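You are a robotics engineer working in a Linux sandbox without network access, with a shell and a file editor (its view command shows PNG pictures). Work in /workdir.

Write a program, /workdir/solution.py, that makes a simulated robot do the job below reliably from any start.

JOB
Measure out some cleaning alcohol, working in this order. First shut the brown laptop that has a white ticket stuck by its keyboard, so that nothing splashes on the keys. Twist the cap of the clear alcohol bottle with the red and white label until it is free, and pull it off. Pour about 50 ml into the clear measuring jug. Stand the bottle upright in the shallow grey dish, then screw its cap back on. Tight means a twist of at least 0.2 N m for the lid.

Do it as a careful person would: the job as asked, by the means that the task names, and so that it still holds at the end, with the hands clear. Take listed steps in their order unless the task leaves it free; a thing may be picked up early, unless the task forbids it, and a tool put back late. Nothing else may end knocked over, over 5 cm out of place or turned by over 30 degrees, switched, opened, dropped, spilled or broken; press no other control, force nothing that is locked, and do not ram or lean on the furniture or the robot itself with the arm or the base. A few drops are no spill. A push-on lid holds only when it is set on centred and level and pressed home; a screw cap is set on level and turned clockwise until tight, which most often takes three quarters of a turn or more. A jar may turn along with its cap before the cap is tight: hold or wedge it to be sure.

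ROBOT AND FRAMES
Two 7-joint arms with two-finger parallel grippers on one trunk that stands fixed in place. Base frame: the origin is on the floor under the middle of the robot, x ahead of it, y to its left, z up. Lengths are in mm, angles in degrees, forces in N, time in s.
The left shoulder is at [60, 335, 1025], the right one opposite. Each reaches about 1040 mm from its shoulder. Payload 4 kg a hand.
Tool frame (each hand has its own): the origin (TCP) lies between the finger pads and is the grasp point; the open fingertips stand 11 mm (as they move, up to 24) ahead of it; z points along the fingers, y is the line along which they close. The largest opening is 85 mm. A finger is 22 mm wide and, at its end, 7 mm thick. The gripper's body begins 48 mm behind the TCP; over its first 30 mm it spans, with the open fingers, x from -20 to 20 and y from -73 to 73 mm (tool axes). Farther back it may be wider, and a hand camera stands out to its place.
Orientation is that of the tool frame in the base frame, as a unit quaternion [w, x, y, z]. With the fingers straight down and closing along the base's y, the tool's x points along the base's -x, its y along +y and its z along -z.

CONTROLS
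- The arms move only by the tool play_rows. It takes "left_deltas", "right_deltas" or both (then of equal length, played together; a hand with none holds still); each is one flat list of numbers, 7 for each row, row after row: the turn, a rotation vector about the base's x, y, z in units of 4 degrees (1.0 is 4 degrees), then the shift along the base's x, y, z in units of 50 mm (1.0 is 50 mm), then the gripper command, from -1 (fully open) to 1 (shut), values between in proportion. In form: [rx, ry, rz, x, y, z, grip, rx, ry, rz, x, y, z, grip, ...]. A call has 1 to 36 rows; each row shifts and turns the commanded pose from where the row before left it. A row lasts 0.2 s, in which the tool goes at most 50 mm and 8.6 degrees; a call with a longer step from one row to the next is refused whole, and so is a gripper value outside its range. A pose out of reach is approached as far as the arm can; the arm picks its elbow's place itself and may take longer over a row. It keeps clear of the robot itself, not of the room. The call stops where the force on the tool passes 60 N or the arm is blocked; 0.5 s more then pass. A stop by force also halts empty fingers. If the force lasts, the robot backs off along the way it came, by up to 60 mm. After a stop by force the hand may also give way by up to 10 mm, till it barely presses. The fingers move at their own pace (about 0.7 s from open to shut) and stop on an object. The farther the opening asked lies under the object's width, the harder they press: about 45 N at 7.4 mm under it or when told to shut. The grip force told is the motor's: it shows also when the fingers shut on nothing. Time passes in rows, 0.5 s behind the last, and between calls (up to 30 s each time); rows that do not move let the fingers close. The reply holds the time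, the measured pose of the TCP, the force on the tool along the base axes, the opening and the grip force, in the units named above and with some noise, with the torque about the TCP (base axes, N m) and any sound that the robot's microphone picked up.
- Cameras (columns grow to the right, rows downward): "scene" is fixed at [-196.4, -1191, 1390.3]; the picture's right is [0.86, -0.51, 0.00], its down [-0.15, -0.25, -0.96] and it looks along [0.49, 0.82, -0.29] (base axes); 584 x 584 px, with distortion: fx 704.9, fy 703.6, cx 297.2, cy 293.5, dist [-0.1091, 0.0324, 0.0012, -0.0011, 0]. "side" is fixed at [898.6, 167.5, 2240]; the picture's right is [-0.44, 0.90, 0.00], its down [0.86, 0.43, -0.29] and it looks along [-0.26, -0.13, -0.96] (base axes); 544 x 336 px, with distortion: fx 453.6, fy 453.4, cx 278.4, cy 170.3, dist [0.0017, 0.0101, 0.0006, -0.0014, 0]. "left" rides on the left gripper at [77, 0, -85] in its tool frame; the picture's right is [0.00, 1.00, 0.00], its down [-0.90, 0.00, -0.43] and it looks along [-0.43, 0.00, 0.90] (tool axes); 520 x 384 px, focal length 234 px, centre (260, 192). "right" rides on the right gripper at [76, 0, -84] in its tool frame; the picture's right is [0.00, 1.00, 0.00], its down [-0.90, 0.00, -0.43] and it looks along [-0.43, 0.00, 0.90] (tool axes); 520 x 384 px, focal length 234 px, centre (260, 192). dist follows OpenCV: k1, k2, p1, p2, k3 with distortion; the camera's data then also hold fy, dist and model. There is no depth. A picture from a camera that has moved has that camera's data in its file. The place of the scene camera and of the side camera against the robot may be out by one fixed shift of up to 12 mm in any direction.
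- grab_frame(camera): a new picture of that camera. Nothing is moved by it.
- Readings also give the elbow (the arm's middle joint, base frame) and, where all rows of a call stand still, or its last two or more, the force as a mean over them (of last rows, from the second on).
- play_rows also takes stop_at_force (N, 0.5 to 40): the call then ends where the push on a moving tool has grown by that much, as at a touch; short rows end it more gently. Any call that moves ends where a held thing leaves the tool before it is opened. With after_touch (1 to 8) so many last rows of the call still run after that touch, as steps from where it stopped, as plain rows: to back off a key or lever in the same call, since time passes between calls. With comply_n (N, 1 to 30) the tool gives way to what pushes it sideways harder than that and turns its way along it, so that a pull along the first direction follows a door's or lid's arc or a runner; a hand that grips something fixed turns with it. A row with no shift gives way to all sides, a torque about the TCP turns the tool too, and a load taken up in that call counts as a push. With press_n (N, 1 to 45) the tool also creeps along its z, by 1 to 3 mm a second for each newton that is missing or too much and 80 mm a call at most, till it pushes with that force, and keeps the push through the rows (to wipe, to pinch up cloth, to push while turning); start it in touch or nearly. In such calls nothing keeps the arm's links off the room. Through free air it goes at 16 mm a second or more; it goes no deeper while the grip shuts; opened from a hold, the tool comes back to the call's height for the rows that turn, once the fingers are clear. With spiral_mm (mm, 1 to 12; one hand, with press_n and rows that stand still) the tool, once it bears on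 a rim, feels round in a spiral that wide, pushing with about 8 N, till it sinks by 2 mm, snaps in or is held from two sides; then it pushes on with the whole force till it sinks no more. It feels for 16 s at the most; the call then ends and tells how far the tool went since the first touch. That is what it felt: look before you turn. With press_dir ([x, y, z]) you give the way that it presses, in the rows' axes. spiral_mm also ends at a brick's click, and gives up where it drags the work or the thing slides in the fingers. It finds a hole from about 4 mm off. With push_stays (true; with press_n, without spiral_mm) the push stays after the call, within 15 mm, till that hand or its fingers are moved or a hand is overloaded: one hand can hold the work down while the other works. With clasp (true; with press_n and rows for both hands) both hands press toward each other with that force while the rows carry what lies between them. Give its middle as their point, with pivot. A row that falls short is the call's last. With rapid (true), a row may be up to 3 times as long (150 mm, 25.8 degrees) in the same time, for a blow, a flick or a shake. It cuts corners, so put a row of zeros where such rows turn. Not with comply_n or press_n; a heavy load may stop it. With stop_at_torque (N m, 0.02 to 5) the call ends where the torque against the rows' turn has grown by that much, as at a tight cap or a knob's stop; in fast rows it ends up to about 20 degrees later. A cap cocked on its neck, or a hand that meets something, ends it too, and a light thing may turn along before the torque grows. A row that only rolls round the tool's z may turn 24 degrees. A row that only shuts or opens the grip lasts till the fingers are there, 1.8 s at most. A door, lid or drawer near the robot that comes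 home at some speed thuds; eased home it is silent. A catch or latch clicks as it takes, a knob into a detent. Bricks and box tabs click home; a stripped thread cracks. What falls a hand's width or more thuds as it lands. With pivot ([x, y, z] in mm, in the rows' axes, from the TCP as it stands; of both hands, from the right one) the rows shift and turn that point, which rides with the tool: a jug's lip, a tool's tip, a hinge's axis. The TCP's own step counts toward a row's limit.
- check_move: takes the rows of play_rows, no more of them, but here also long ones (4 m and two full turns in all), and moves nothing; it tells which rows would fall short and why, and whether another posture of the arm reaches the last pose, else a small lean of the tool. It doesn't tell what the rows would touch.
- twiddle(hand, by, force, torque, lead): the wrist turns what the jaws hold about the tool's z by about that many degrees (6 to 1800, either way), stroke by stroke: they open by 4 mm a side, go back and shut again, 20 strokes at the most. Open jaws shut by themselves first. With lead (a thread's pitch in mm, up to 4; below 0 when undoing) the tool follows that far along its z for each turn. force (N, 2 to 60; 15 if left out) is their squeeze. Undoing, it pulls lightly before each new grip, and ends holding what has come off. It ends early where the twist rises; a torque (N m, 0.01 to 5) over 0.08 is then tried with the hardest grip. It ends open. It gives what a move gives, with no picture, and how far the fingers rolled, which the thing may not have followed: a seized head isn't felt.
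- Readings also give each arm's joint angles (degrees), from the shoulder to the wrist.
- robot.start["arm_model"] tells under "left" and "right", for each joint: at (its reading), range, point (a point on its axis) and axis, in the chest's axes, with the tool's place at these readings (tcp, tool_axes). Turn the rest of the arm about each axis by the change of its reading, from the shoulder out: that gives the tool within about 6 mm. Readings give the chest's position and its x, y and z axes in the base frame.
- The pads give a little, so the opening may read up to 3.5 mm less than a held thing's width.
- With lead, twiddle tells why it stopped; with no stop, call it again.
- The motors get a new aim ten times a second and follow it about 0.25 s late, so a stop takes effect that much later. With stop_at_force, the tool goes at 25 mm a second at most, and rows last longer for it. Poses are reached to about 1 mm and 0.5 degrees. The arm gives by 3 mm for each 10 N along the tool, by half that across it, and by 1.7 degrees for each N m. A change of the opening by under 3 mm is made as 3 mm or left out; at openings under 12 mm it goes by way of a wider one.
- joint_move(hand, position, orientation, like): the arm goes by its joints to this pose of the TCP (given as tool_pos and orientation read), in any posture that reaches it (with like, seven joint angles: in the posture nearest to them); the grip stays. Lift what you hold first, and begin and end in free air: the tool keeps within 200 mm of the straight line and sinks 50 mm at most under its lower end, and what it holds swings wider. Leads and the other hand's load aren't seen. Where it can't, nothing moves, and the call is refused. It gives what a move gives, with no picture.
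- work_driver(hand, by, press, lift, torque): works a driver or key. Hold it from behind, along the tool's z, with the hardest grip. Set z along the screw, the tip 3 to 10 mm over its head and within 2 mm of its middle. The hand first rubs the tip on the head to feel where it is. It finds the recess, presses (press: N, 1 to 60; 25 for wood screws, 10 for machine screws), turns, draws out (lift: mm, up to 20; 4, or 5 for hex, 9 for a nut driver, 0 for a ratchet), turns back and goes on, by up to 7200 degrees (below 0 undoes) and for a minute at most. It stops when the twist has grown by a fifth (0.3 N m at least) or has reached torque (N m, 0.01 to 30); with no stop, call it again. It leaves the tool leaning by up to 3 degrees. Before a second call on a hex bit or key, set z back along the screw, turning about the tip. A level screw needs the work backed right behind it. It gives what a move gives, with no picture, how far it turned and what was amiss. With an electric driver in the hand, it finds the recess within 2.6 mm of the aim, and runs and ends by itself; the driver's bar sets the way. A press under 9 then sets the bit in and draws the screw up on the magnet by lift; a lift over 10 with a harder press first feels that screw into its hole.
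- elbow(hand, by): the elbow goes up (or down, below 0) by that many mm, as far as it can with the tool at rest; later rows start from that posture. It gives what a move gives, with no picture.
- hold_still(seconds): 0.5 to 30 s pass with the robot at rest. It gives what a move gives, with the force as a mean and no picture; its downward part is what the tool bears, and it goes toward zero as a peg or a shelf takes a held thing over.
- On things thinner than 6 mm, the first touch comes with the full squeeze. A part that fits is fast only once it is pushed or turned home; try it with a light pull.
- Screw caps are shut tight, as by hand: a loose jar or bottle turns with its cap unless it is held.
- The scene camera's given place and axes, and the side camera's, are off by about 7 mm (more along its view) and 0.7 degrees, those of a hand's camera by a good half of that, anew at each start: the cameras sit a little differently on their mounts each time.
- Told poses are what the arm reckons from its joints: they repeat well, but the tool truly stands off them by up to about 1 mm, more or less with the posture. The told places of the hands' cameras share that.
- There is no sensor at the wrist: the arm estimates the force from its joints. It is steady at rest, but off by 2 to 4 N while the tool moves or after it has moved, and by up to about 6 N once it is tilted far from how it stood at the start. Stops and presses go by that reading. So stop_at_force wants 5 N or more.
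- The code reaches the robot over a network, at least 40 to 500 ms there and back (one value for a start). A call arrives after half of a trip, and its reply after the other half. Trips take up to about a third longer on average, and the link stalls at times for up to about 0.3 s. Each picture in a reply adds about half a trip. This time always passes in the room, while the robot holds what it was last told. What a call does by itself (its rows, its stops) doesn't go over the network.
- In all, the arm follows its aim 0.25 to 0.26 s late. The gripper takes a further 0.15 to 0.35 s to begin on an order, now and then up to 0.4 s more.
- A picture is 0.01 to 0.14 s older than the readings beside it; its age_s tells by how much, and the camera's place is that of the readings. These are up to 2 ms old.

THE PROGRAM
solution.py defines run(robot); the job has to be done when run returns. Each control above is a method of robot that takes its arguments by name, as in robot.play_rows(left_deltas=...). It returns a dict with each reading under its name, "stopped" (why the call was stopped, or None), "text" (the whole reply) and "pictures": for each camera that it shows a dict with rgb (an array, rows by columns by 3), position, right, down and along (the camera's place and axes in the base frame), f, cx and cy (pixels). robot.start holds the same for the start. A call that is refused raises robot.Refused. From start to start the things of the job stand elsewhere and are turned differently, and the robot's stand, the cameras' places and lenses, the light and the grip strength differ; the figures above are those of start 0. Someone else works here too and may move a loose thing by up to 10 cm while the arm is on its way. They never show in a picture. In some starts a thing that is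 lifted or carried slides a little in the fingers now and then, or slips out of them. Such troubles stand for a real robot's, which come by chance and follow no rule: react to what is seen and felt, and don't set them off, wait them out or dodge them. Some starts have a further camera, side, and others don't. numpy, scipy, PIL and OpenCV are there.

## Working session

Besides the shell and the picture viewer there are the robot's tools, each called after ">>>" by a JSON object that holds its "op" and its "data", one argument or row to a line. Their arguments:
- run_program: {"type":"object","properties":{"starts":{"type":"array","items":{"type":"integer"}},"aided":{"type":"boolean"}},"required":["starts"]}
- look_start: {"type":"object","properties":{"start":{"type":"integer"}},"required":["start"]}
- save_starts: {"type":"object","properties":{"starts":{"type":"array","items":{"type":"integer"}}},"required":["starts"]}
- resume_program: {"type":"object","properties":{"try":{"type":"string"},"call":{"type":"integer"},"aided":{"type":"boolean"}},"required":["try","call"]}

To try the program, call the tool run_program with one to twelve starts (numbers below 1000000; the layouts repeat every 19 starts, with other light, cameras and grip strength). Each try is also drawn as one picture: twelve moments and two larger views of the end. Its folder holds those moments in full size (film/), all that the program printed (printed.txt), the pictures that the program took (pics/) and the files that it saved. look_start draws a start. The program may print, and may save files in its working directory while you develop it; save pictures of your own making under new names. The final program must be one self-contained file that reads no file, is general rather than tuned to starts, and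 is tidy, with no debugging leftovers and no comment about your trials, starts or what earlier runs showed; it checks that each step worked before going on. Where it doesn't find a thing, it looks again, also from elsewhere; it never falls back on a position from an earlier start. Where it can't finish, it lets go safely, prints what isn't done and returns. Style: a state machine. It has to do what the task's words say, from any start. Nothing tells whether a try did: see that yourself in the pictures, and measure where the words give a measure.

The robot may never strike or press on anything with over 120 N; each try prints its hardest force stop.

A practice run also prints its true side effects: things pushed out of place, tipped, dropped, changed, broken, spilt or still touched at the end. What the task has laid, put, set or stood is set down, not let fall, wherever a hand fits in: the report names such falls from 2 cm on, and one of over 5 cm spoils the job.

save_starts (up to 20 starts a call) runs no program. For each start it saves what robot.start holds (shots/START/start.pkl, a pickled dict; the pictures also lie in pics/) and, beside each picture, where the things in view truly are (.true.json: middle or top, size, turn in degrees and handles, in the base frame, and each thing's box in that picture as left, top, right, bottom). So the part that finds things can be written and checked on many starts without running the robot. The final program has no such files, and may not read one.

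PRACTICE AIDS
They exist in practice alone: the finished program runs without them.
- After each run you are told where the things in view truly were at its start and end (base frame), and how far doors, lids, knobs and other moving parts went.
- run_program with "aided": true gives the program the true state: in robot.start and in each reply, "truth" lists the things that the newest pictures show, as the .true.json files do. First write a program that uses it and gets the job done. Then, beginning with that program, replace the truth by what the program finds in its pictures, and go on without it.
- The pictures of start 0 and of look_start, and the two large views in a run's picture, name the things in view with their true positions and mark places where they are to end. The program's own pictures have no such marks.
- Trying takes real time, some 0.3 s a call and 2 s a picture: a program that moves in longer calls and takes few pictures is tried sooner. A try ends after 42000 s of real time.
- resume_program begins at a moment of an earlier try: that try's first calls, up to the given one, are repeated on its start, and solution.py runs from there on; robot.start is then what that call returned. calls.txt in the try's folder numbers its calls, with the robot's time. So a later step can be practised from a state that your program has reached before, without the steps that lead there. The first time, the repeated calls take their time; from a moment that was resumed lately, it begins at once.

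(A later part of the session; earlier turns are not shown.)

```bash
cd /workdir; cat src/g_job.py
```

```text
# ---------------------------------------------------------------- the job

SURVEY = [[("left", (370, 260, 1150), 0, 36), ("right", (380, -400, 1130), 15, 42), ("right", (430, -130, 1130), -10, 44)],
          [("left", (440, 380, 1180), -25, 45), ("right", (450, -330, 1160), -15, 55)],
          [("left", (380, 150, 1200), 5, 60), ("right", (330, -520, 1200), 35, 45), ("right", (350, -200, 1200), 20, 60)]]
TRAVEL_HEIGHT, SWING_HEIGHT, WAIT_BACK = 245.0, 340.0, 130.0
LEAD, TIGHT_TORQUE = 3.5, 0.6
WANTED_ML, ML_PER_MM = 50.0, np.pi * BOTTLE["inner"] ** 2 / 1000
# The tilt at which the bottle runs out down to a level.
LEVELS, TILTS = (20, 45, 58, 72, 100), (96.5, 90, 87, 84, 78)
MOST_VISITS = 10


class Job:
    """A state machine: each state is a method that does one step, checks it, and names the next state."""

    def __init__(self, robot):
        self.body = Body(robot)
        self.left, self.right = (self.body.arms[hand] for hand in HANDS)
        self.things = dict.fromkeys(SHAPES)
        self.desk = self.lid = self.spots = self.watched = None
        self.bottle = self.cap = None  # where they last stood or lay
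        self.held = self.held_cap = None  # how they sit in the hands
        self.azimuth = self.aim = self.seat = None
        self.full = self.level = self.tilted = None
        self.tilt_error = 0.0
        self.capped, self.lifted = True, False
        self.lid_shut = self.poured = self.tight = False

    def in_dish(self):
        if self.lifted or not (self.bottle and self.things["dish"]):
            return False
        off = np.abs(self.things["dish"].own(self.bottle.foot)[:2])
        return bool(np.all(off < np.array(DISH["half"]) - BOTTLE["radius"] + 2))

    def next_step(self):
        """The state that takes the job on from where it stands."""
        placed = self.poured and self.in_dish()
        if not self.lid_shut:
            return "survey"
        if self.held_cap:
            upright = self.held_cap.axis @ CAP_IN_TOOL.axis > 0.97
            return "set_cap" if placed and upright else "put_cap_down"
        if placed and not self.capped:
            return "fetch_cap" if self.cap else "search_cap"
        if placed and self.tight:
            return "let_go"
        if not self.held:
            return "go_to_bottle"
        if placed:
            return "tighten"
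        return "go_to_dish" if self.poured else "uncap" if self.capped else "go_to_jug"

    # -- finding things

    def survey(self):
        body, views = self.body, []
        if self.desk is None:
            for hand in HANDS:
                body.correct_mount(hand)
        found = dict.fromkeys(SHAPES)
        for number, stations in enumerate(SURVEY):
            for index, (hand, place, azimuth, pitch) in enumerate(stations):
                body.asked[hand] = 85.0
                go = body.swing if number == 0 and index < 2 else body.move
                go(hand, (np.array(place, float), tool_axes(azimuth, pitch)))
                views.append(body.look(hand))
            self.bottle = self.bottle or find_bottle(views, np.arange(600, 950, 12), True)
            if self.bottle is None:
                continue
            self.desk = self.bottle.foot[2]
            for view in views:
                hide_bottle(view, self.bottle)
            for name, middle in (("laptop", (800, 200)), ("dish", (650, -100)), ("jug", (650, -200))):
                found[name] = found[name] or find_shape(name, views, np.array([*middle, self.desk]), 450)
                self.things[name] = found[name] or self.things[name]
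            if all(self.things.values()):
                self.lid = lid_angle(views, self.things["laptop"])
                self.spots = bare_spots(views, self.things["dish"].origin)
                return "shut_lid"
        raise Trouble("not everything was found")

    def on_desk(self, place):
        return np.append(place[:2], self.desk)

    def bottle_now(self):
        return self.held.carried_by(self.body.pose("left")) if self.held else self.bottle

    def obstacles(self):
        """What the right hand has to keep clear of."""
        return np.vstack([jug_body(self.things["jug"]), bottle_body(self.bottle_now()),
                          arm_body(self.left, self.body.pose("left"), self.body.opening("left"))])

    def look_past_left(self):
        """A picture of the right camera without the left hand and the bottle."""
        view = self.body.look("right")
        hide_bottle(view, self.bottle_now())
        for sphere in hand_body(self.body.pose("left"), self.body.opening("left")):
            view.hide(surface(sphere[None]))
        return view

    def rise(self, hand, height=TRAVEL_HEIGHT):
        """Lifts a hand to a height at which it clears everything on the desk."""
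        place, axes = self.body.pose(hand)
        top = self.on_desk(place) + height * UP
        if place[2] < top[2] - 5:
            self.body.follow(hand, between((place, axes), (top, axes), 25, 6))
        if self.body.pose(hand)[0][2] < top[2] - 35:
            raise Trouble(f"the {hand} hand did not come up")

    def travel(self, pose, hand="right", unwind=False):
        """Takes a hand to a pose, over everything on the desk; by the joints if the arm needs a new posture."""
        body = self.body
        unwind = unwind or body.wound(hand) or np.linalg.norm(rotvec(pose[1] @ body.pose(hand)[1].T)) > 120
        height = SWING_HEIGHT if unwind else TRAVEL_HEIGHT
        over = moved(pose, max(self.desk + height - pose[0][2], 0) * UP)
        self.rise(hand, height)
        if unwind:
            body.swing(hand, over)
        body.move(hand, over, pose, step=25 if self.held_cap else 35)

    def watch(self, name, left_poses):
        """Finds the jug or the dish with the right camera, from out of the way of these poses of the left hand."""
        avoid = np.vstack([self.obstacles()] + [arm_body(self.left, pose, 60) for pose in left_poses]
                          + [bottle_body(self.held.carried_by(pose)) for pose in left_poses])
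        before = self.on_desk(self.things[name].origin)
        self.body.asked["right"] = 85.0
        for pose, span in zip(vantages(self.right, before, avoid), (130, 130, 250, 400)):
            self.travel(pose)
            self.watched = self.look_past_left()
            found = find_shape(name, [self.watched], before, span)
            if found:
                self.things[name] = found
                return apart(found.origin, before)
        raise Trouble(f"the {name} was not found")

    def unmoved(self, name):
        return still_there(name, self.things[name], self.watched, self.look_past_left())

    # -- the laptop

    def shut_lid(self):
        body, laptop = self.body, self.things["laptop"]
        side = 60 if laptop.own(self.bottle.foot)[1] < 100 else -90

        def on_lid(angle):
            c, s = np.cos(np.radians(angle)), np.sin(np.radians(angle))
            r = LAPTOP["lid"] - np.interp(angle, [45, 88], [35, 15])
            tip = laptop.point([-r * c + 5 * s, side, LAPTOP["hinge"] + r * s + 5 * c])
            axes = tool_axes(laptop.yaw, np.interp(angle, [0, 45, 90], [78, 48, 45]))
            return tip - fingertip(0) * axes[:, 2], axes

        start = on_lid(self.lid + 18)
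        body.asked["left"] = 0.0
        body.move("left", moved(start, [-60, 0, 100]), moved(start, 60 * UP), start)
        stuck = body.follow("left", [on_lid(a) for a in np.arange(self.lid + 16, 5, -2)])
        if not stuck:
            body.touch("left", -45 * UP, 15)
        place, axes = body.pose("left")
        gap = (place + fingertip(0) * axes[:, 2])[2] - self.desk - LAPTOP["shut"]
        body.asked["left"] = 85.0
        body.shift("left", max(220 - gap, 60) * UP)
        if gap > 12 or find_shape("laptop", [body.look("left")], laptop.origin, 30):
            raise Trouble("the lid is not shut")
        self.lid_shut = True
        return self.next_step()

    # -- the bottle

    def go_to_bottle(self):
        """Looks for the bottle from over the place where the left hand is to come in."""
        body = self.body
        self.azimuth = hold_azimuth(body.arms, self.bottle.foot, self.things["jug"])
        for back, up in ((WAIT_BACK, 170), (220, 220), (60, 300)):
            self.travel(moved(grasp_pose(self.bottle.foot, self.azimuth, back), up * UP), "left", back == WAIT_BACK)
            seen = find_bottle([body.look("left")], [self.bottle.foot[2]], self.capped)
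            if seen:
                off, self.bottle = apart(seen.foot, self.bottle.foot), seen
                return "take_bottle" if off < 25 and back == WAIT_BACK else "go_to_bottle"
        raise Trouble("the bottle was not found standing")

    def take_bottle(self):
        body, views = self.body, []
        for back, step in ((WAIT_BACK, 35), (60, 20), (0, 15)):
            body.move("left", grasp_pose(self.bottle.foot, self.azimuth, back), step=step)
            views.append(body.look("left"))
            seen = fit_standing(views[-1:], self.bottle, self.capped, 2 if back == WAIT_BACK else 0.5)
            if seen is None or apart(seen.foot, self.bottle.foot) > 8:
                body.shift("left", (back - WAIT_BACK) * heading(self.azimuth))
                return "go_to_bottle"
            self.bottle = seen
        seen, body.mounts["left"] = fit_with_mount(views, self.bottle, self.capped, body.mounts["left"])
        self.bottle = seen or self.bottle
        view, bottle = self.grip_bottle()
        if self.full is None:
            self.desk = self.bottle.foot[2]
            self.seat = cap_height(view, bottle) or CAP["seat"]
            self.full = liquid_level(view, bottle)
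        if not self.poured:
            self.level = liquid_level(view, bottle)
            if self.level is None:
                self.release_bottle()
                raise Trouble("the liquid's level cannot be seen")
        return self.next_step()

    def grip_bottle(self):
        body = self.body
        body.move("left", grasp_pose(self.bottle.foot, self.azimuth), step=8)
        body.grip("left", BOTTLE_GRIP)
        self.held = self.bottle.in_tool(body.pose("left"))
        return self.check_bottle()

    def release_bottle(self):
        self.body.grip("left", 85.0)
        self.held, self.lifted = None, False
        self.body.shift("left", -WAIT_BACK * heading(self.azimuth), step=20)

    def check_bottle(self):
        """Measures how the bottle sits in the left hand; gives the picture and the bottle."""
        view = self.body.look("left")
        seen = self.body.holds("left") and fit_held(view, self.bottle_now(), self.capped)
        if not seen:
            raise Trouble("the bottle is not seen in the hand")
        self.held = seen.in_tool(view.tool)
        return view, seen

    def carry(self, foot, azimuth):
        """Takes the bottle upright over everything on the desk to a place."""
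        here, facing = self.bottle_now().foot, azimuth_of(self.body.pose("left")[1][:, 2])
        high = max(self.desk + JUG["height"] + RIM_ROOM, here[2], foot[2])
        self.lifted, self.azimuth = True, azimuth
        self.body.move("left", holding(self.held, Round([*here[:2], high]), facing, HOLD_PITCH),
                       holding(self.held, Round([*foot[:2], high]), azimuth, HOLD_PITCH),
                       holding(self.held, Round(foot), azimuth, HOLD_PITCH), step=20, degrees=4)
        self.check_bottle()

    # -- pouring

    def go_to_jug(self):
        aim, azimuth, _ = pour_plan(self.left, self.held, self.things["jug"])
        poses = [pour_pose(self.held, aim, azimuth, tilt) for tilt in (0, 45, 90)]
        if self.watch("jug", poses + between(moved(self.body.pose("left"), JUG["height"] * UP), poses[0], 150, 90)) > 25:
            return "go_to_jug"
        self.aim, azimuth, short = pour_plan(self.left, self.held, self.things["jug"])
        if short:
            return "bring_jug_nearer"
        self.carry(self.held.carried_by(pour_pose(self.held, self.aim, azimuth, 0)).foot, azimuth)
        return "pour"

    def bring_jug_nearer(self):
        """Slides the jug by its rim to where the left arm can pour into it."""
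        body, jug = self.body, self.things["jug"]
        way = (pour_plan(self.left, self.held, jug)[2] + 5) * heading(azimuth_of(self.left.shoulder - jug.origin))
        pose = rim_pose(self.right, Placed(*self.on_desk(jug.origin), jug.yaw))
        body.asked["right"] = 40.0
        self.travel(moved(pose, 45 * UP))
        seen = find_shape("jug", [self.look_past_left()], self.on_desk(jug.origin), 30)
        if not seen or apart(seen.origin, jug.origin) > 8 or body.touch("right", -45 * UP, 8):
            self.rise("right")
            return "go_to_jug"
        body.grip("right", 0.0)
        body.shift("right", way, step=6)
        body.grip("right", 40.0)
        self.things["jug"] = Placed(*(jug.origin + way), jug.yaw)
        self.rise("right")
        return "go_to_jug"

    def tilt(self, first, last, step):
        return [pour_pose(self.held, self.aim, self.azimuth, tilt)
                for tilt in np.linspace(first, last, int(np.ceil(abs(last - first) / step)) + 1)[1:]]

    def pour(self):
        """Tilts the bottle till only what is to stay in it lies under its mouth."""
        body = self.body
        wanted = self.full - (WANTED_ML - 2) / ML_PER_MM
        self.tilted = np.interp(wanted, LEVELS, TILTS) + self.tilt_error
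        brink = np.interp(self.level, LEVELS, TILTS) + self.tilt_error - 4
        body.move("left", pour_pose(self.held, self.aim, self.azimuth, 0), step=10)
        stopped = body.follow("left", self.tilt(0, 50, 5))
        if not stopped and not self.unmoved("jug"):
            body.follow("left", self.tilt(50, 0, 5))
            return "go_to_jug"
        rising = self.tilt(50, brink, 5) + self.tilt(brink, self.tilted, 1.5)
        falling = self.tilt(self.tilted, self.tilted - 8, 3) + self.tilt(self.tilted - 8, 0, 6)
        if stopped or body.follow("left", rising + rising[-1:] * 22 + falling):
            self.tilted = None
            body.move("left", pour_pose(self.held, self.aim, self.azimuth, 0))
        return "measure"

    def poured_ml(self):
        return (self.full - self.level) * ML_PER_MM

    def measure(self):
        self.body.rest(1.5)
        self.level = liquid_level(*self.check_bottle())
        self.poured = self.level is None or self.poured_ml() > WANTED_ML - 6
        if self.poured:
            return self.next_step()
        if self.tilted:
            self.tilt_error = self.tilted - np.interp(self.level, LEVELS, TILTS)
        return "pour"

    # -- the dish

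    def go_to_dish(self):
        dish = self.on_desk(self.things["dish"].origin)
        azimuth = hold_azimuth(self.body.arms, dish, self.things["jug"])
        self.carry(dish - WAIT_BACK * heading(azimuth) + 55 * UP, azimuth)
        return "go_to_dish" if self.watch("dish", [grasp_pose(dish, azimuth)]) > 25 else "stand_bottle"

    def stand_bottle(self):
        body, dish = self.body, self.things["dish"]
        body.move("left", holding(self.held, Round(dish.origin + 55 * UP), self.azimuth, HOLD_PITCH), step=20)
        self.check_bottle()
        body.move("left", holding(self.held, Round(dish.origin + 22 * UP), self.azimuth, HOLD_PITCH), step=10)
        if not self.unmoved("dish") or not body.touch("left", -28 * UP, 6):
            return "go_to_dish"
        bottle = self.check_bottle()[1]
        if bottle.foot[2] > self.desk + DISH["rim"] - 3:
            return "go_to_dish"
        self.bottle = Round(bottle.foot)
        self.release_bottle()
        self.check_standing()
        return self.next_step()

    def check_standing(self):
        """Measures where the bottle stands before the open left hand; gives the picture."""
        view = self.body.look("left")
        seen = fit_standing([view], self.bottle, self.capped, 1)
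        if seen is None:
            raise Trouble("the bottle is not seen standing where it was left")
        self.bottle = seen
        return view

    # -- the cap

    def seen_cap_height(self):
        height = cap_height(*self.check_bottle())
        if height is None:
            raise Trouble("no cap is seen on the bottle")
        return height

    def check_cap(self):
        """Measures how the cap sits in the right hand; gives the picture."""
        view = self.body.look("right")
        cap, match = fit_cap([view], self.held_cap.carried_by(view.tool), view.tool[1][:, 2], (3, 0.01, 1, 0.01))
        if not self.body.holds("right"):
            raise Trouble("the cap is not in the hand")
        if match > 0.5:
            self.held_cap = cap.in_tool(view.tool)
        return view

    def go_over_cap(self, height, azimuth):
        """Takes the open right hand over the cap on the bottle; gives the bottle as that hand sees it."""
        self.body.asked["right"] = 60.0
        self.body.move("right", cap_pose(self.bottle.at(height + 40), azimuth))
        cap, match = fit_cap([self.body.look("right")], Round(self.bottle.at(height)), heading(0), (4, 4, 0.5, 0.01), 14)
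        self.body.asked["right"] = CAP_RELEASE
        return Round(cap.at(-height)) if match > 0.5 else self.bottle

    def stroke(self, bottle, height, first, last, step, lead=0.0, **options):
        """Swings the right hand round the neck from one azimuth to another."""
        angles = np.linspace(first, last, int(abs(last - first) / step) + 2)[1:]
        return self.body.follow("right", [cap_pose(bottle.at(height + lead * (a - first) / 360), a) for a in angles],
                                **options)

    def grip_cap(self, bottle, height, azimuth):
        self.body.move("right", cap_pose(bottle.at(height), azimuth), step=12)
        self.body.grip("right", CAP_GRIP)
        if not self.body.holds("right"):
            raise Trouble("the cap is not between the fingers")

    def uncap(self):
        body = self.body
        low, high = stroke_range(self.right, self.bottle, self.azimuth)
        height = self.seen_cap_height()
        self.travel(cap_pose(self.bottle.at(height + 80), (low + high) / 2), unwind=True)
        bottle = self.go_over_cap(height, low)
        for turned in np.arange(high - low, 1000, high - low):
            self.grip_cap(bottle, height, low)
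            self.stroke(bottle, height, low, high, 5, LEAD)
            height = self.seen_cap_height()
            if turned >= 350 or height > self.seat + 3.4:
                gripped = body.pose("right")
                if not body.touch("right", 8 * UP, 8):
                    self.held_cap, self.capped = Round(bottle.at(height)).in_tool(gripped), False
                    body.touch("right", 20 * UP, 10)
                    self.rise("right")
                    self.check_cap()
                    return self.next_step()
                body.move("right", gripped)
            body.grip("right", CAP_RELEASE)
            self.stroke(bottle, height, high, low, 7)
        raise Trouble("the cap does not come free")

    def put_cap_down(self):
        body, dish = self.body, self.on_desk(self.things["dish"].origin)
        later = grasp_pose(dish, hold_azimuth(body.arms, dish, self.things["jug"]), WAIT_BACK)
        obstacles = np.vstack([self.obstacles(), bottle_body(Round(dish)), arm_body(self.left, later, 85)])
        spots = [(self.on_desk(spot), clutter) for spot, clutter in self.spots]
        pose = rest_pose(self.right, self.held_cap, spots, (self.bottle.foot, dish), obstacles)
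        self.travel(moved(pose, 14 * UP))
        if not body.touch("right", -22 * UP, 6) or body.pose("right")[0][2] > pose[0][2] + 7:
            self.spots = [s for s in self.spots if apart(s[0], pose[0]) > 50]
            raise Trouble("there is no bare desk under the cap")
        cap = self.held_cap.carried_by(body.pose("right"))
        body.grip("right", 60.0)
        self.held_cap = None
        self.cap = settled(cap, self.desk)
        body.shift("right", 70 * UP, step=20)
        self.spot_cap()
        self.rise("right")
        return self.next_step()

    def spot_cap(self):
        """Measures where the cap lies under the right hand; tells whether it is about where it was thought to be."""
        cap, match = fit_lying_cap([self.body.look("right")], self.cap, 10)
        there = match > 0.7 and apart(cap.foot, self.cap.foot) < 15
        if there:
            self.cap = cap
        return there

    def search_cap(self):
        """Looks for the cap from above, round the place where it was last seen."""
        self.body.asked["right"] = 85.0
        last = self.on_desk(self.cap.foot if self.cap else self.bottle.foot)
        for target in last + [[0, 0, 0], [-150, 0, 0], [0, -200, 0], [0, 200, 0], [120, 0, 0]]:
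            for pose in vantages(self.right, target, self.obstacles())[:4:3]:
                if self.right.slack(pose) > 0:
                    self.travel(pose)
                    cap = find_cap([self.look_past_left()], [self.desk])
                    if cap:
                        self.cap = cap
                        return "fetch_cap"
        raise Trouble("the cap was not found")

    def fetch_cap(self):
        body = self.body
        (azimuth, pitch), free = best_grasp(self.right, self.cap, self.obstacles())
        if free < 2:
            raise Trouble("there is no room to take the cap")
        body.asked["right"] = 60.0
        self.travel(moved(cap_grasp(self.cap, azimuth, pitch), 70 * UP))
        if not self.spot_cap():
            return "search_cap"
        body.asked["right"] = CAP_RELEASE
        body.move("right", moved(cap_grasp(self.cap, azimuth, pitch), 25 * UP), step=15)
        body.touch("right", -25 * UP, 10)
        endways = abs(self.cap.axis @ body.pose("right")[1][:, 1]) > 0.7
        body.grip("right", CAP["height"] - 8 if endways else CAP_GRIP)
        self.held_cap = self.cap.in_tool(body.pose("right"))
        self.rise("right")
        if not body.holds("right"):
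            raise Trouble("the cap is not in the hand")
        return self.next_step()

    def check_cap_from_left(self, offset):
        """Measures from the side how the cap sits in the right hand, whose arm reckons places off by offset."""
        if not self.body.holds("right"):
            raise Trouble("the cap is not in the hand")
        view, tool = self.body.look("left"), moved(self.body.pose("right"), -offset)
        view.hide_finger(tool, self.body.opening("right"), np.sign((view.eye - tool[0]) @ tool[1][:, 1]))
        cap, match = fit_cap([view], self.held_cap.carried_by(tool), tool[1][:, 2], (3, 0.01, 3, 5), 16)
        if match > 0.5:
            self.held_cap = cap.in_tool(tool)
        return self.held_cap.carried_by(self.body.pose("right"))

    def set_cap(self):
        """Sets the cap on the neck, lined up from above by the right camera and from the side by the left."""
        body = self.body
        azimuth = stroke_range(self.right, self.bottle, self.azimuth)[1]
        body.grip("left", 85.0)
        self.held = None
        body.move("left", moved(grasp_pose(self.bottle.foot, self.azimuth, 22), 22 * UP), step=20)
        self.check_standing()
        self.travel(cap_pose(self.bottle.at(BOTTLE["mouth"] + 15) - 50 * heading(azimuth), azimuth))
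        view = self.check_cap()
        view.hide(self.held_cap.carried_by(view.tool).corners(CAP["radius"] + 2, 0, CAP["height"]))
        neck = fit_neck(view, self.bottle) or self.bottle
        offset = neck.foot - self.bottle.foot
        body.move("right", cap_pose(neck.at(BOTTLE["mouth"] + 15), azimuth, self.held_cap), step=15)
        for aside in (0, 1.2, -1.2):
            for _ in range(3):
                body.move("right", cap_pose(neck.at(BOTTLE["mouth"] + 6), azimuth, self.held_cap), step=4)
                cap = self.check_cap_from_left(offset)
                if apart(cap.foot, neck.foot) < 2 and cap.lean() < 3:
                    break
            path = hooking_path(self.held_cap, neck.at(BOTTLE["mouth"]) + aside * heading(azimuth + 90), azimuth)
            body.move("right", path[0], step=3, degrees=4)
            body.follow("right", path[1:], stop_at_force=7)
            if self.check_cap_from_left(offset).foot[2] < neck.at(BOTTLE["mouth"] - 6)[2]:
                body.grip("right", CAP_RELEASE)
                self.held_cap, self.cap, self.capped = None, None, True
                self.rise("right")
                self.grip_bottle()
                return self.next_step()
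            body.shift("right", 6 * UP, step=3)
        raise Trouble("the cap does not go over the neck")

    def tighten(self):
        """Turns the cap down till it is on its seat and has twice resisted."""
        body = self.body
        low, high = stroke_range(self.right, self.bottle, self.azimuth)
        height, seated, jammed = self.seen_cap_height(), 0, 0
        self.travel(cap_pose(self.bottle.at(height + 80), (low + high) / 2), unwind=True)
        bottle = self.go_over_cap(height, high)
        for _ in range(int(540 / (high - low)) + 3):
            self.grip_cap(bottle, height, high)
            stopped = self.stroke(bottle, height - 0.5, high, low, 4, LEAD, stop_at_torque=TIGHT_TORQUE)
            reached = azimuth_of(body.pose("right")[1][:, 2])
            body.grip("right", CAP_RELEASE)
            before, height = height, self.seen_cap_height()
            seated += height < self.seat + 0.5
            jammed += bool(stopped) and not seated and height > before - 0.3
            self.tight = seated >= (2 if stopped else 3)
            if self.tight or jammed == 2:
                break
            self.stroke(bottle, height, reached, high, 7)
        self.rise("right")
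        return self.next_step() if self.tight else "uncap"

    # -- ends

    def let_go(self):
        if self.held:
            self.release_bottle()
        self.check_standing()
        self.body.shift("left", 150 * UP)
        print("Done." if self.level is None else f"Done: about {self.poured_ml():.0f} ml were poured.")
        return "done"

    def recover(self):
        """Sees what the hands still hold and takes them clear."""
        body = self.body
        body.rest(1)
        if self.desk is None:
            return "survey"
        if self.held_cap and not body.holds("right"):
            self.cap, self.held_cap = settled(self.held_cap.carried_by(body.pose("right")), self.desk), None
        if not self.held_cap:
            body.grip("right", max(body.asked["right"], CAP_RELEASE))
        self.rise("right")
        if self.held and not body.holds("left"):
            self.bottle = Round(self.on_desk(self.bottle_now().foot)) if self.lifted else self.bottle
            self.release_bottle()
        elif not self.held and self.lid_shut:
            return "go_to_bottle"
        return self.next_step()

    def give_up(self):
        """Sets down what the hands hold and tells what is left."""
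        def free_right():
            if self.held_cap:
                self.put_cap_down()

        def free_left():
            if self.lifted:
                self.carry(self.bottle.at(20), hold_azimuth(self.body.arms, self.bottle.foot, self.things["jug"]))
                self.body.touch("left", -30 * UP, 6)
            if self.held:
                self.release_bottle()

        for step in (free_right, free_left):
            with contextlib.suppress(Trouble, self.body.robot.Refused):
                step()
        steps = {"shutting the laptop": self.lid_shut, "pouring 50 ml": self.poured,
                 "standing the bottle in the dish": self.in_dish(), "screwing the cap back on": self.tight}
        print("Not done:", ", ".join(step for step, done in steps.items() if not done) or "the last check")
        return "done"


def run(robot):
    job, state, visits = Job(robot), "survey", collections.Counter()
    while state != "done":
        visits[state] += 1
        if visits[state] > MOST_VISITS:
            state = "give_up"
        try:
            state = getattr(job, state)()
        except (Trouble, robot.Refused) as trouble:
            print(f"{state}: {trouble}")
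            state = "recover"
```

```bash
cd /workdir; for s in 160 146; do echo == $s; cut -c1-190 runs/020_start$s/log.txt | grep -v 'fit_held\|fit_standing' | tail -90; cat runs/020_start$s/printed.txt | tail -20; done
```

```text
== 160
> survey t 0.0 real 0 q [26, -1, -2, 82, 0, 99, 152] [36, 10, -2, 77, 0, 93, 142] low elbows [1446, 1440]
  #3 find_bottle  R[492.   25.6 761.7] lean 0.0 err [-1.   0.6  1.7]
  #3 find_shape laptop P[854.4 344.9] 1 
  #3 find_shape dish P[750.8 -18.4] 90 err [0.8 1.6]
  #3 find_shape jug P[ 574. -191.] 137 err [0.  0.5]
  #3 lid_angle  70.0 
> shut_lid t 24.8 real 83 q [22, -32, -10, 130, 34, 39, -52] [-56, -40, -63, 109, -24, 46, -16] low elbows [1380, 1340]
   [play_rows] stopped in row 16 (left hand): force
  #4 find_shape laptop None 
> go_to_bottle t 56.7 real 184 q [18, 27, 43, 82, -25, 64, 26] [-56, -40, -63, 109, -24, 46, -17] low elbows [1338, 1341]
  #5 find_bottle  R[490.9  25.4 761.5] lean 0.0 err [-2.1  0.4  1.5]
> take_bottle t 70.7 real 225 q [-20, 32, 1, 133, 93, -78, -15] [-56, -40, -63, 109, -24, 46, -17] low elbows [1381, 1341]
  #8 fit_with_mount  R[492.   24.2 760.7] lean 0.0 err [-1.  -0.8  0.7]
  #9 cap_height  155.1 
  #9 liquid_level  68.9 
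  #9 liquid_level  68.9 
> uncap t 86.8 real 278 q [-5, 64, -11, 125, 66, -72, 12] [-56, -40, -63, 109, -24, 46, -17] low elbows [1207, 1341]
  #10 cap_height  155.1 
  #11 fit_cap  R[493.8  24.1 915.6] lean 0.0 m1.00 err [-0.2  0.1 -0.4] tilt 0 intool [-36.6   0.1  55.2]
   stroke to az 84 Tz -0.13 0.07 F [-2.4, -1.2, 0.1] w 29.6 elbows 1211 1273 q [-21, 55, -76, 102, 40, 34, 25]
  #12 cap_height  156.3 
   stroke to az 84 Tz -0.24 -0.45 F [-1.0, 0.1, 1.3] w 29.2 elbows 1213 1262 q [-22, 57, -78, 101, 44, 35, 22]
  #13 cap_height  157.3 
   stroke to az 85 Tz -0.23 -0.12 F [-0.3, 0.3, 1.0] w 29.6 elbows 1212 1245 q [-22, 59, -82, 101, 48, 38, 19]
  #14 cap_height  158.3 
   stroke to az 84 Tz 0.05 -0.14 F [-0.4, 0.0, -0.3] w 29.2 elbows 1212 1240 q [-22, 60, -82, 101, 50, 39, 17]
  #15 cap_height  158.4 
  #16 fit_cap  R[493.8  23.3 980.3] lean 0.1 m0.67 err [-0.2 -0.7  0.3] tilt 0 intool [-12.    0.3  23.4]
> put_cap_down t 159.4 real 649 q [-4, 64, -10, 125, 66, -73, 12] [-23, 57, -89, 96, 45, 47, 18] low elbows [1210, 1240]
   [play_rows] stopped in row 9 (right hand): force
  #17 fit_cap  R[ 491.2 -316.6  760.7] lean 0.0 m1.00 err [0.2 0.4 0.7] tilt 0 intool [-56.   -0.   77.2]
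> go_to_jug t 176.5 real 731 q [-4, 64, -10, 125, 66, -73, 12] [-76, 59, -102, 111, 42, 52, 24] low elbows [1212, 1167]
  #18 find_shape jug P[ 573.7 -190. ] 141 err [-0.3  1.5]
> pour t 186.7 real 784 q [22, 44, -13, 108, 16, -48, 1] [-98, 43, -118, 124, 35, 42, 4] low elbows [1212, 1335]
  #20 still_there jug True 
> measure t 204.2 real 1515 q [22, 44, -13, 108, 15, -48, 2] [-98, 43, -118, 124, 35, 42, 4] low elbows [1289, 1335]
  #21 liquid_level  56.8 
POUR full 68.9 from 68.9 tilt 88.15629413662829 to 56.82082016186374 held [-84.2   0.2  21. ] [0.969, -0.001, -0.249]
> pour t 206.4 real 1534 q [22, 44, -13, 108, 15, -48, 2] [-98, 43, -118, 124, 35, 42, 4] low elbows [1328, 1335]
  #22 still_there jug True 
> measure t 223.7 real 2011 q [22, 42, -14, 106, 15, -41, 1] [-98, 43, -118, 124, 35, 42, 4] low elbows [1294, 1335]
  #23 liquid_level  51.1 
POUR full 68.9 from 56.8 tilt 89.04046984907129 to 51.07830927653373 held [-85.9   0.3  21.2] [0.955, -0.001, -0.296]
> go_to_dish t 225.9 real 2027 q [22, 42, -14, 106, 15, -41, 1] [-98, 43, -118, 124, 35, 42, 4] low elbows [1340, 1336]
  #25 find_shape dish P[750.1 -18.2] 90 err [0.1 1.8]
> stand_bottle t 238.6 real 2086 q [-17, 61, -22, 84, 102, -52, -41] [-42, 42, -81, 94, 39, 41, 3] low elbows [1231, 1336]
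  #27 still_there dish True 
   [play_rows] stopped in row 9 (left hand): force
> fetch_cap t 256.6 real 2163 q [-16, 65, -21, 82, 102, -52, -38] [-42, 42, -81, 94, 39, 41, 3] low elbows [1172, 1342]
  #30 fit_cap  R[ 491.2 -316.8  760.7] lean 0.0 m1.00 err [0.2 0.2 0.7] tilt 0 intool [-58.9   0.5  79.6]
> set_cap t 272.0 real 2211 q [-16, 65, -21, 82, 102, -52, -38] [-80, 51, -98, 117, 40, 41, 17] low elbows [1203, 1285]
  #32 fit_cap  R[732.6 -65.8 944.6] lean 0.2 m0.80 err [ 0.6 -0.8 -0.4] tilt 0 intool [-14.    0.2  25.2]
  #32 fit_neck  R[751.3 -17.8 765.2] lean 0.0 err [-0.7  0.2  1.2]
  #33 fit_cap  R[750.8 -19.7 940.3] lean 2.8 m0.96 err [-1.4 -2.1 -0.7] tilt 3 intool [-15.1  -0.1  23.2]
  #34 fit_cap  R[750.5 -18.5 921.7] lean 0.6 m0.96 err [-0.6 -2.5 -1.3] tilt 0 intool [-15.5  -0.1  23.7]
> tighten t 306.5 real 2352 q [-6, 75, -26, 70, 95, -48, -36] [-7, 66, -77, 45, 44, 67, 34] low elbows [1134, 1175]
  #36 cap_height  158.2 
  #37 fit_cap  R[751.2 -16.8 922.5] lean 0.0 m1.00 err [0.2 0.2 0.5] tilt 0 intool [-36.7  -0.   55.3]
   stroke to az -21 Tz -0.14 -0.19 F [0.3, 0.5, -1.5] w 29.2 elbows 1133 1252 q [55, 57, 45, 57, -6, 50, -53]
  #38 cap_height  157.3 
   stroke to az -21 Tz -0.11 -0.04 F [0.9, -0.2, -4.5] w 29.6 elbows 1135 1250 q [55, 57, 46, 57, -6, 50, -53]
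  #39 cap_height  156.4 
   stroke to az -20 Tz 0.31 -0.59 F [-1.5, -0.8, -1.0] w 29.2 elbows 1133 1250 q [55, 57, 46, 58, -7, 49, -52]
  #40 cap_height  155.2 
   [play_rows] stopped in row 3 (right hand): the torque grew by the amount asked; the commanded pose is now the measured one
   stroke to az 64 Tz -0.21 0.03 F [-2.1, -2.2, -2.5] w 29.2 elbows 1131 1270 q [-3, 55, -36, 60, -2, 44, 53]
  #41 cap_height  155.2 
> let_go t 380.4 real 2695 q [-6, 76, -25, 68, 97, -50, -38] [-2, 52, -35, 54, -3, 52, 50] low elbows [1131, 1230]
Done: about 54 ml were poured.
> end t 388.0 real 2719
== 146
  #3 find_shape jug P[ 660.1 -277.4] 249 err [ 1.7 -0.2]
  #3 lid_angle  71.0 
> shut_lid t 18.1 real 58 q [22, -32, -10, 130, 34, 38, -52] [-56, -41, -63, 109, -25, 47, -15] low elbows [1380, 1339]
   [play_rows] heard: thud | stopped in row 18 (left hand): force
  #4 find_shape laptop None 
> go_to_bottle t 50.0 real 158 q [8, 38, 0, 58, 2, 68, -9] [-56, -41, -63, 109, -25, 47, -15] low elbows [1256, 1340]
  #5 find_bottle  R[ 582.3 -113.9  760.4] lean 0.0 err [1.3 0.1 0.4]
> take_bottle t 63.8 real 196 q [4, 37, -2, 120, 71, -68, -22] [-56, -41, -63, 109, -25, 47, -15] low elbows [1357, 1340]
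  #8 fit_with_mount  R[ 580.9 -114.1  760.2] lean 0.0 err [-0.1 -0.1  0.2]
  #9 cap_height  155.1 
  #9 liquid_level  65.4 
  #9 liquid_level  65.4 
> uncap t 78.5 real 243 q [16, 64, -6, 103, 54, -66, -7] [-56, -41, -63, 109, -25, 47, -15] low elbows [1208, 1340]
  #10 cap_height  155.1 
  #11 fit_cap  R[ 581.2 -113.8  915.4] lean 0.0 m1.00 err [ 0.2  0.2 -0.6] tilt 0 intool [-37.6   0.3  54.3]
   stroke to az 67 Tz -0.29 0.23 F [-3.5, -0.3, -0.4] w 29.5 elbows 1210 1267 q [-38, 56, -76, 101, 42, 34, 24]
  #12 cap_height  156.1 
   stroke to az 67 Tz -0.32 0.34 F [-2.3, 2.1, 1.2] w 29.2 elbows 1211 1250 q [-38, 58, -80, 101, 47, 37, 19]
  #13 cap_height  157.1 
   stroke to az 68 Tz -0.3 -0.02 F [-2.1, 1.3, 0.9] w 29.5 elbows 1211 1235 q [-39, 61, -82, 100, 50, 39, 18]
  #14 cap_height  158.2 
   stroke to az 67 Tz -0.36 0.01 F [-1.2, 2.7, 0.9] w 29.2 elbows 1210 1243 q [-39, 60, -82, 101, 50, 38, 17]
  #15 cap_height  158.3 
  #16 fit_cap  R[ 580.2 -114.5  980.4] lean 0.0 m0.73 err [ 0.2 -0.5  0.4] tilt 1 intool [-12.2  -0.   22.8]
> put_cap_down t 145.9 real 587 q [16, 64, -7, 103, 54, -65, -7] [-40, 56, -88, 96, 45, 46, 18] low elbows [1208, 1235]
   [play_rows] stopped in row 9 (right hand): force
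  #17 fit_cap  R[ 593.2 -427.7  760.5] lean 0.0 m1.00 err [-0.8 -0.7  0.5] tilt 0 intool [-56.7  -0.6  75.6]
> go_to_jug t 162.3 real 667 q [16, 64, -7, 103, 54, -65, -7] [-76, 48, -85, 104, 47, 37, 4] low elbows [1210, 1295]
  #18 find_shape jug P[ 658.1 -277.9] 249 err [-0.4 -0.7]
> pour t 171.8 real 708 q [34, 53, -1, 81, 20, -33, -14] [-93, 41, -106, 116, 39, 40, 1] low elbows [1210, 1347]
  #20 still_there jug True 
> measure t 189.0 real 1433 q [34, 52, -1, 82, 19, -33, -13] [-93, 41, -106, 116, 39, 40, 1] low elbows [1183, 1348]
  #21 liquid_level  54.5 
POUR full 65.4 from 65.4 tilt 88.95180054325756 to 54.52870287182802 held [-79.2  -0.1  18.3] [0.977, 0.001, -0.213]
> pour t 191.1 real 1455 q [34, 52, -2, 82, 19, -33, -13] [-93, 41, -106, 116, 39, 40, 1] low elbows [1281, 1348]
  #22 still_there jug True 
> measure t 208.0 real 1910 q [33, 52, -2, 81, 20, -32, -13] [-93, 41, -106, 116, 38, 40, 1] low elbows [1193, 1348]
  #23 liquid_level  48.3 
POUR full 65.4 from 54.5 tilt 90.10253251847544 to 48.308444088961025 held [-79.1  -0.1  18.4] [0.977, 0.001, -0.214]
> go_to_dish t 210.1 real 1929 q [34, 52, -2, 81, 20, -32, -13] [-93, 41, -106, 116, 38, 40, 1] low elbows [1281, 1348]
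  #25 find_shape dish P[ 847.9 -170.4] 90 err [-2.1 -0.4]
> stand_bottle t 221.3 real 1979 q [6, 66, -11, 74, 69, -47, -33] [-46, 47, -78, 85, 44, 45, 2] low elbows [1194, 1317]
  #27 still_there dish True 
   [play_rows] stopped in row 11 (left hand): force
> fetch_cap t 238.9 real 2048 q [6, 72, -12, 72, 68, -48, -29] [-46, 47, -78, 85, 44, 45, 2] low elbows [1080, 1317]
  #30 fit_cap  R[ 593.1 -427.8  760.9] lean 0.0 m1.00 err [-0.9 -0.8  0.9] tilt 0 intool [-58.   -0.1  78.7]
> set_cap t 253.4 real 2094 q [6, 72, -12, 72, 68, -48, -29] [-76, 43, -81, 107, 46, 32, -1] low elbows [1159, 1313]
  #32 fit_cap  R[ 822.5 -215.3  943.6] lean 0.6 m0.67 err [-0.4 -0.3 -1.4] tilt 1 intool [-14.4  -0.1  25.8]
  #32 fit_neck  R[ 846.3 -171.7  765.4] lean 0.0 err [-0.7 -0.7  1.4]
  #33 fit_cap  R[ 846.1 -171.4  941.5] lean 0.4 m1.00 err [ 0.2 -0.3  0.5] tilt 1 intool [-13.5  -0.   24.8]
set_cap: the right hand did not get to its place: out of reach
> recover t 271.6 real 2165 q [15, 78, -11, 49, 74, -39, -46] [2, 74, -78, 1, 53, 88, 55] low elbows [1115, 1141]
> go_to_bottle t 274.0 real 2174 q [15, 78, -11, 50, 74, -39, -46] [2, 74, -78, 2, 53, 88, 54] low elbows [1115, 1143]
   [play_rows] stopped in row 12 (left hand): the arm was blocked (hand on the other arm); the commanded pose is now the measured one
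go_to_bottle: the left hand did not come up
> recover t 277.4 real 2188 q [19, 66, -2, 47, 92, -39, -79] [1, 73, -78, 3, 53, 88, 54] low elbows [1194, 1154]
> go_to_bottle t 280.1 real 2199 q [19, 66, -2, 47, 92, -39, -80] [2, 72, -78, 1, 53, 89, 54] low elbows [1193, 1154]
   [play_rows] stopped in row 8 (left hand): the arm was blocked (hand on the other arm); the commanded pose is now the measured one
go_to_bottle: the left hand did not come up
> recover t 283.0 real 2211 q [21, 66, 7, 39, 101, -45, -101] [2, 72, -78, 1, 53, 90, 54] low elbows [1192, 1163]
> go_to_bottle t 285.6 real 2221 q [21, 67, 8, 39, 101, -45, -101] [1, 71, -78, 2, 52, 89, 53] low elbows [1190, 1161]
   [play_rows] stopped in row 7 (left hand): the arm was blocked (hand on the other arm); the commanded pose is now the measured one
go_to_bottle: the left hand did not come up
> recover t 288.2 real 2231 q [23, 69, 16, 27, 106, -53, -119] [1, 71, -78, 2, 52, 90, 53] low elbows [1173, 1170]
> go_to_bottle t 289.8 real 2238 q [23, 69, 16, 27, 106, -53, -119] [1, 71, -78, 2, 52, 90, 53] low elbows [1172, 1168]
   [play_rows] stopped in row 7 (left hand): the arm was blocked (hand on the other arm); the commanded pose is now the measured one
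go_to_bottle: the left hand did not come up
> recover t 295.5 real 2261 q [22, 78, 100, 3, 36, -65, -143] [1, 71, -78, 1, 52, 90, 53] low elbows [1102, 1170]
> go_to_bottle t 297.1 real 2268 q [22, 78, 100, 3, 36, -65, -143] [1, 71, -78, 1, 52, 90, 53] low elbows [1102, 1169]
go_to_bottle: the left hand did not come up
> recover t 298.5 real 2274 q [22, 78, 100, 2, 36, -65, -144] [2, 71, -78, 1, 52, 90, 54] low elbows [1104, 1169]
> go_to_bottle t 300.1 real 2280 q [22, 78, 100, 2, 36, -65, -144] [2, 71, -78, 1, 52, 90, 54] low elbows [1104, 1170]
   [play_rows] stopped in row 4 (left hand): the arm was blocked (hand on the other arm); the commanded pose is now the measured one
go_to_bottle: the left hand did not come up
> recover t 302.0 real 2288 q [22, 78, 100, 3, 37, -66, -145] [1, 71, -78, 1, 52, 91, 54] low elbows [1107, 1170]
> go_to_bottle t 303.6 real 2293 q [22, 78, 99, 3, 37, -66, -145] [1, 71, -78, 1, 52, 91, 54] low elbows [1107, 1170]
go_to_bottle: the left hand did not come up
> recover t 305.0 real 2300 q [22, 77, 100, 2, 38, -66, -147] [1, 71, -78, 1, 52, 91, 54] low elbows [1109, 1170]
> go_to_bottle t 306.6 real 2306 q [22, 77, 100, 2, 38, -66, -147] [1, 71, -78, 1, 52, 91, 54] low elbows [1109, 1171]
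   [play_rows] stopped in row 4 (left hand): the arm was blocked (hand on the other arm); the commanded pose is now the measured one
go_to_bottle: the left hand did not come up
> recover t 308.5 real 2313 q [22, 77, 100, 2, 38, -67, -147] [1, 70, -78, 1, 52, 91, 54] low elbows [1111, 1171]
> go_to_bottle t 310.1 real 2319 q [22, 77, 100, 2, 38, -67, -148] [1, 71, -78, 1, 52, 91, 54] low elbows [1111, 1171]
go_to_bottle: the left hand did not come up
> recover t 311.5 real 2325 q [22, 77, 100, 2, 39, -67, -149] [1, 70, -78, 1, 52, 91, 54] low elbows [1115, 1172]
> give_up t 313.0 real 2332 q [22, 77, 100, 2, 39, -67, -149] [1, 70, -78, 1, 52, 91, 54] low elbows [1115, 1172]
   [play_rows] stopped in row 8 (right hand): force
  #34 fit_cap  R[ 874.7 -346.8  760.5] lean 0.0 m1.00 err [-0.3 -0.8  0.5] tilt 0 intool [-58.2  -0.8  77.9]
Not done: screwing the cap back on
> end t 327.8 real 2382
```

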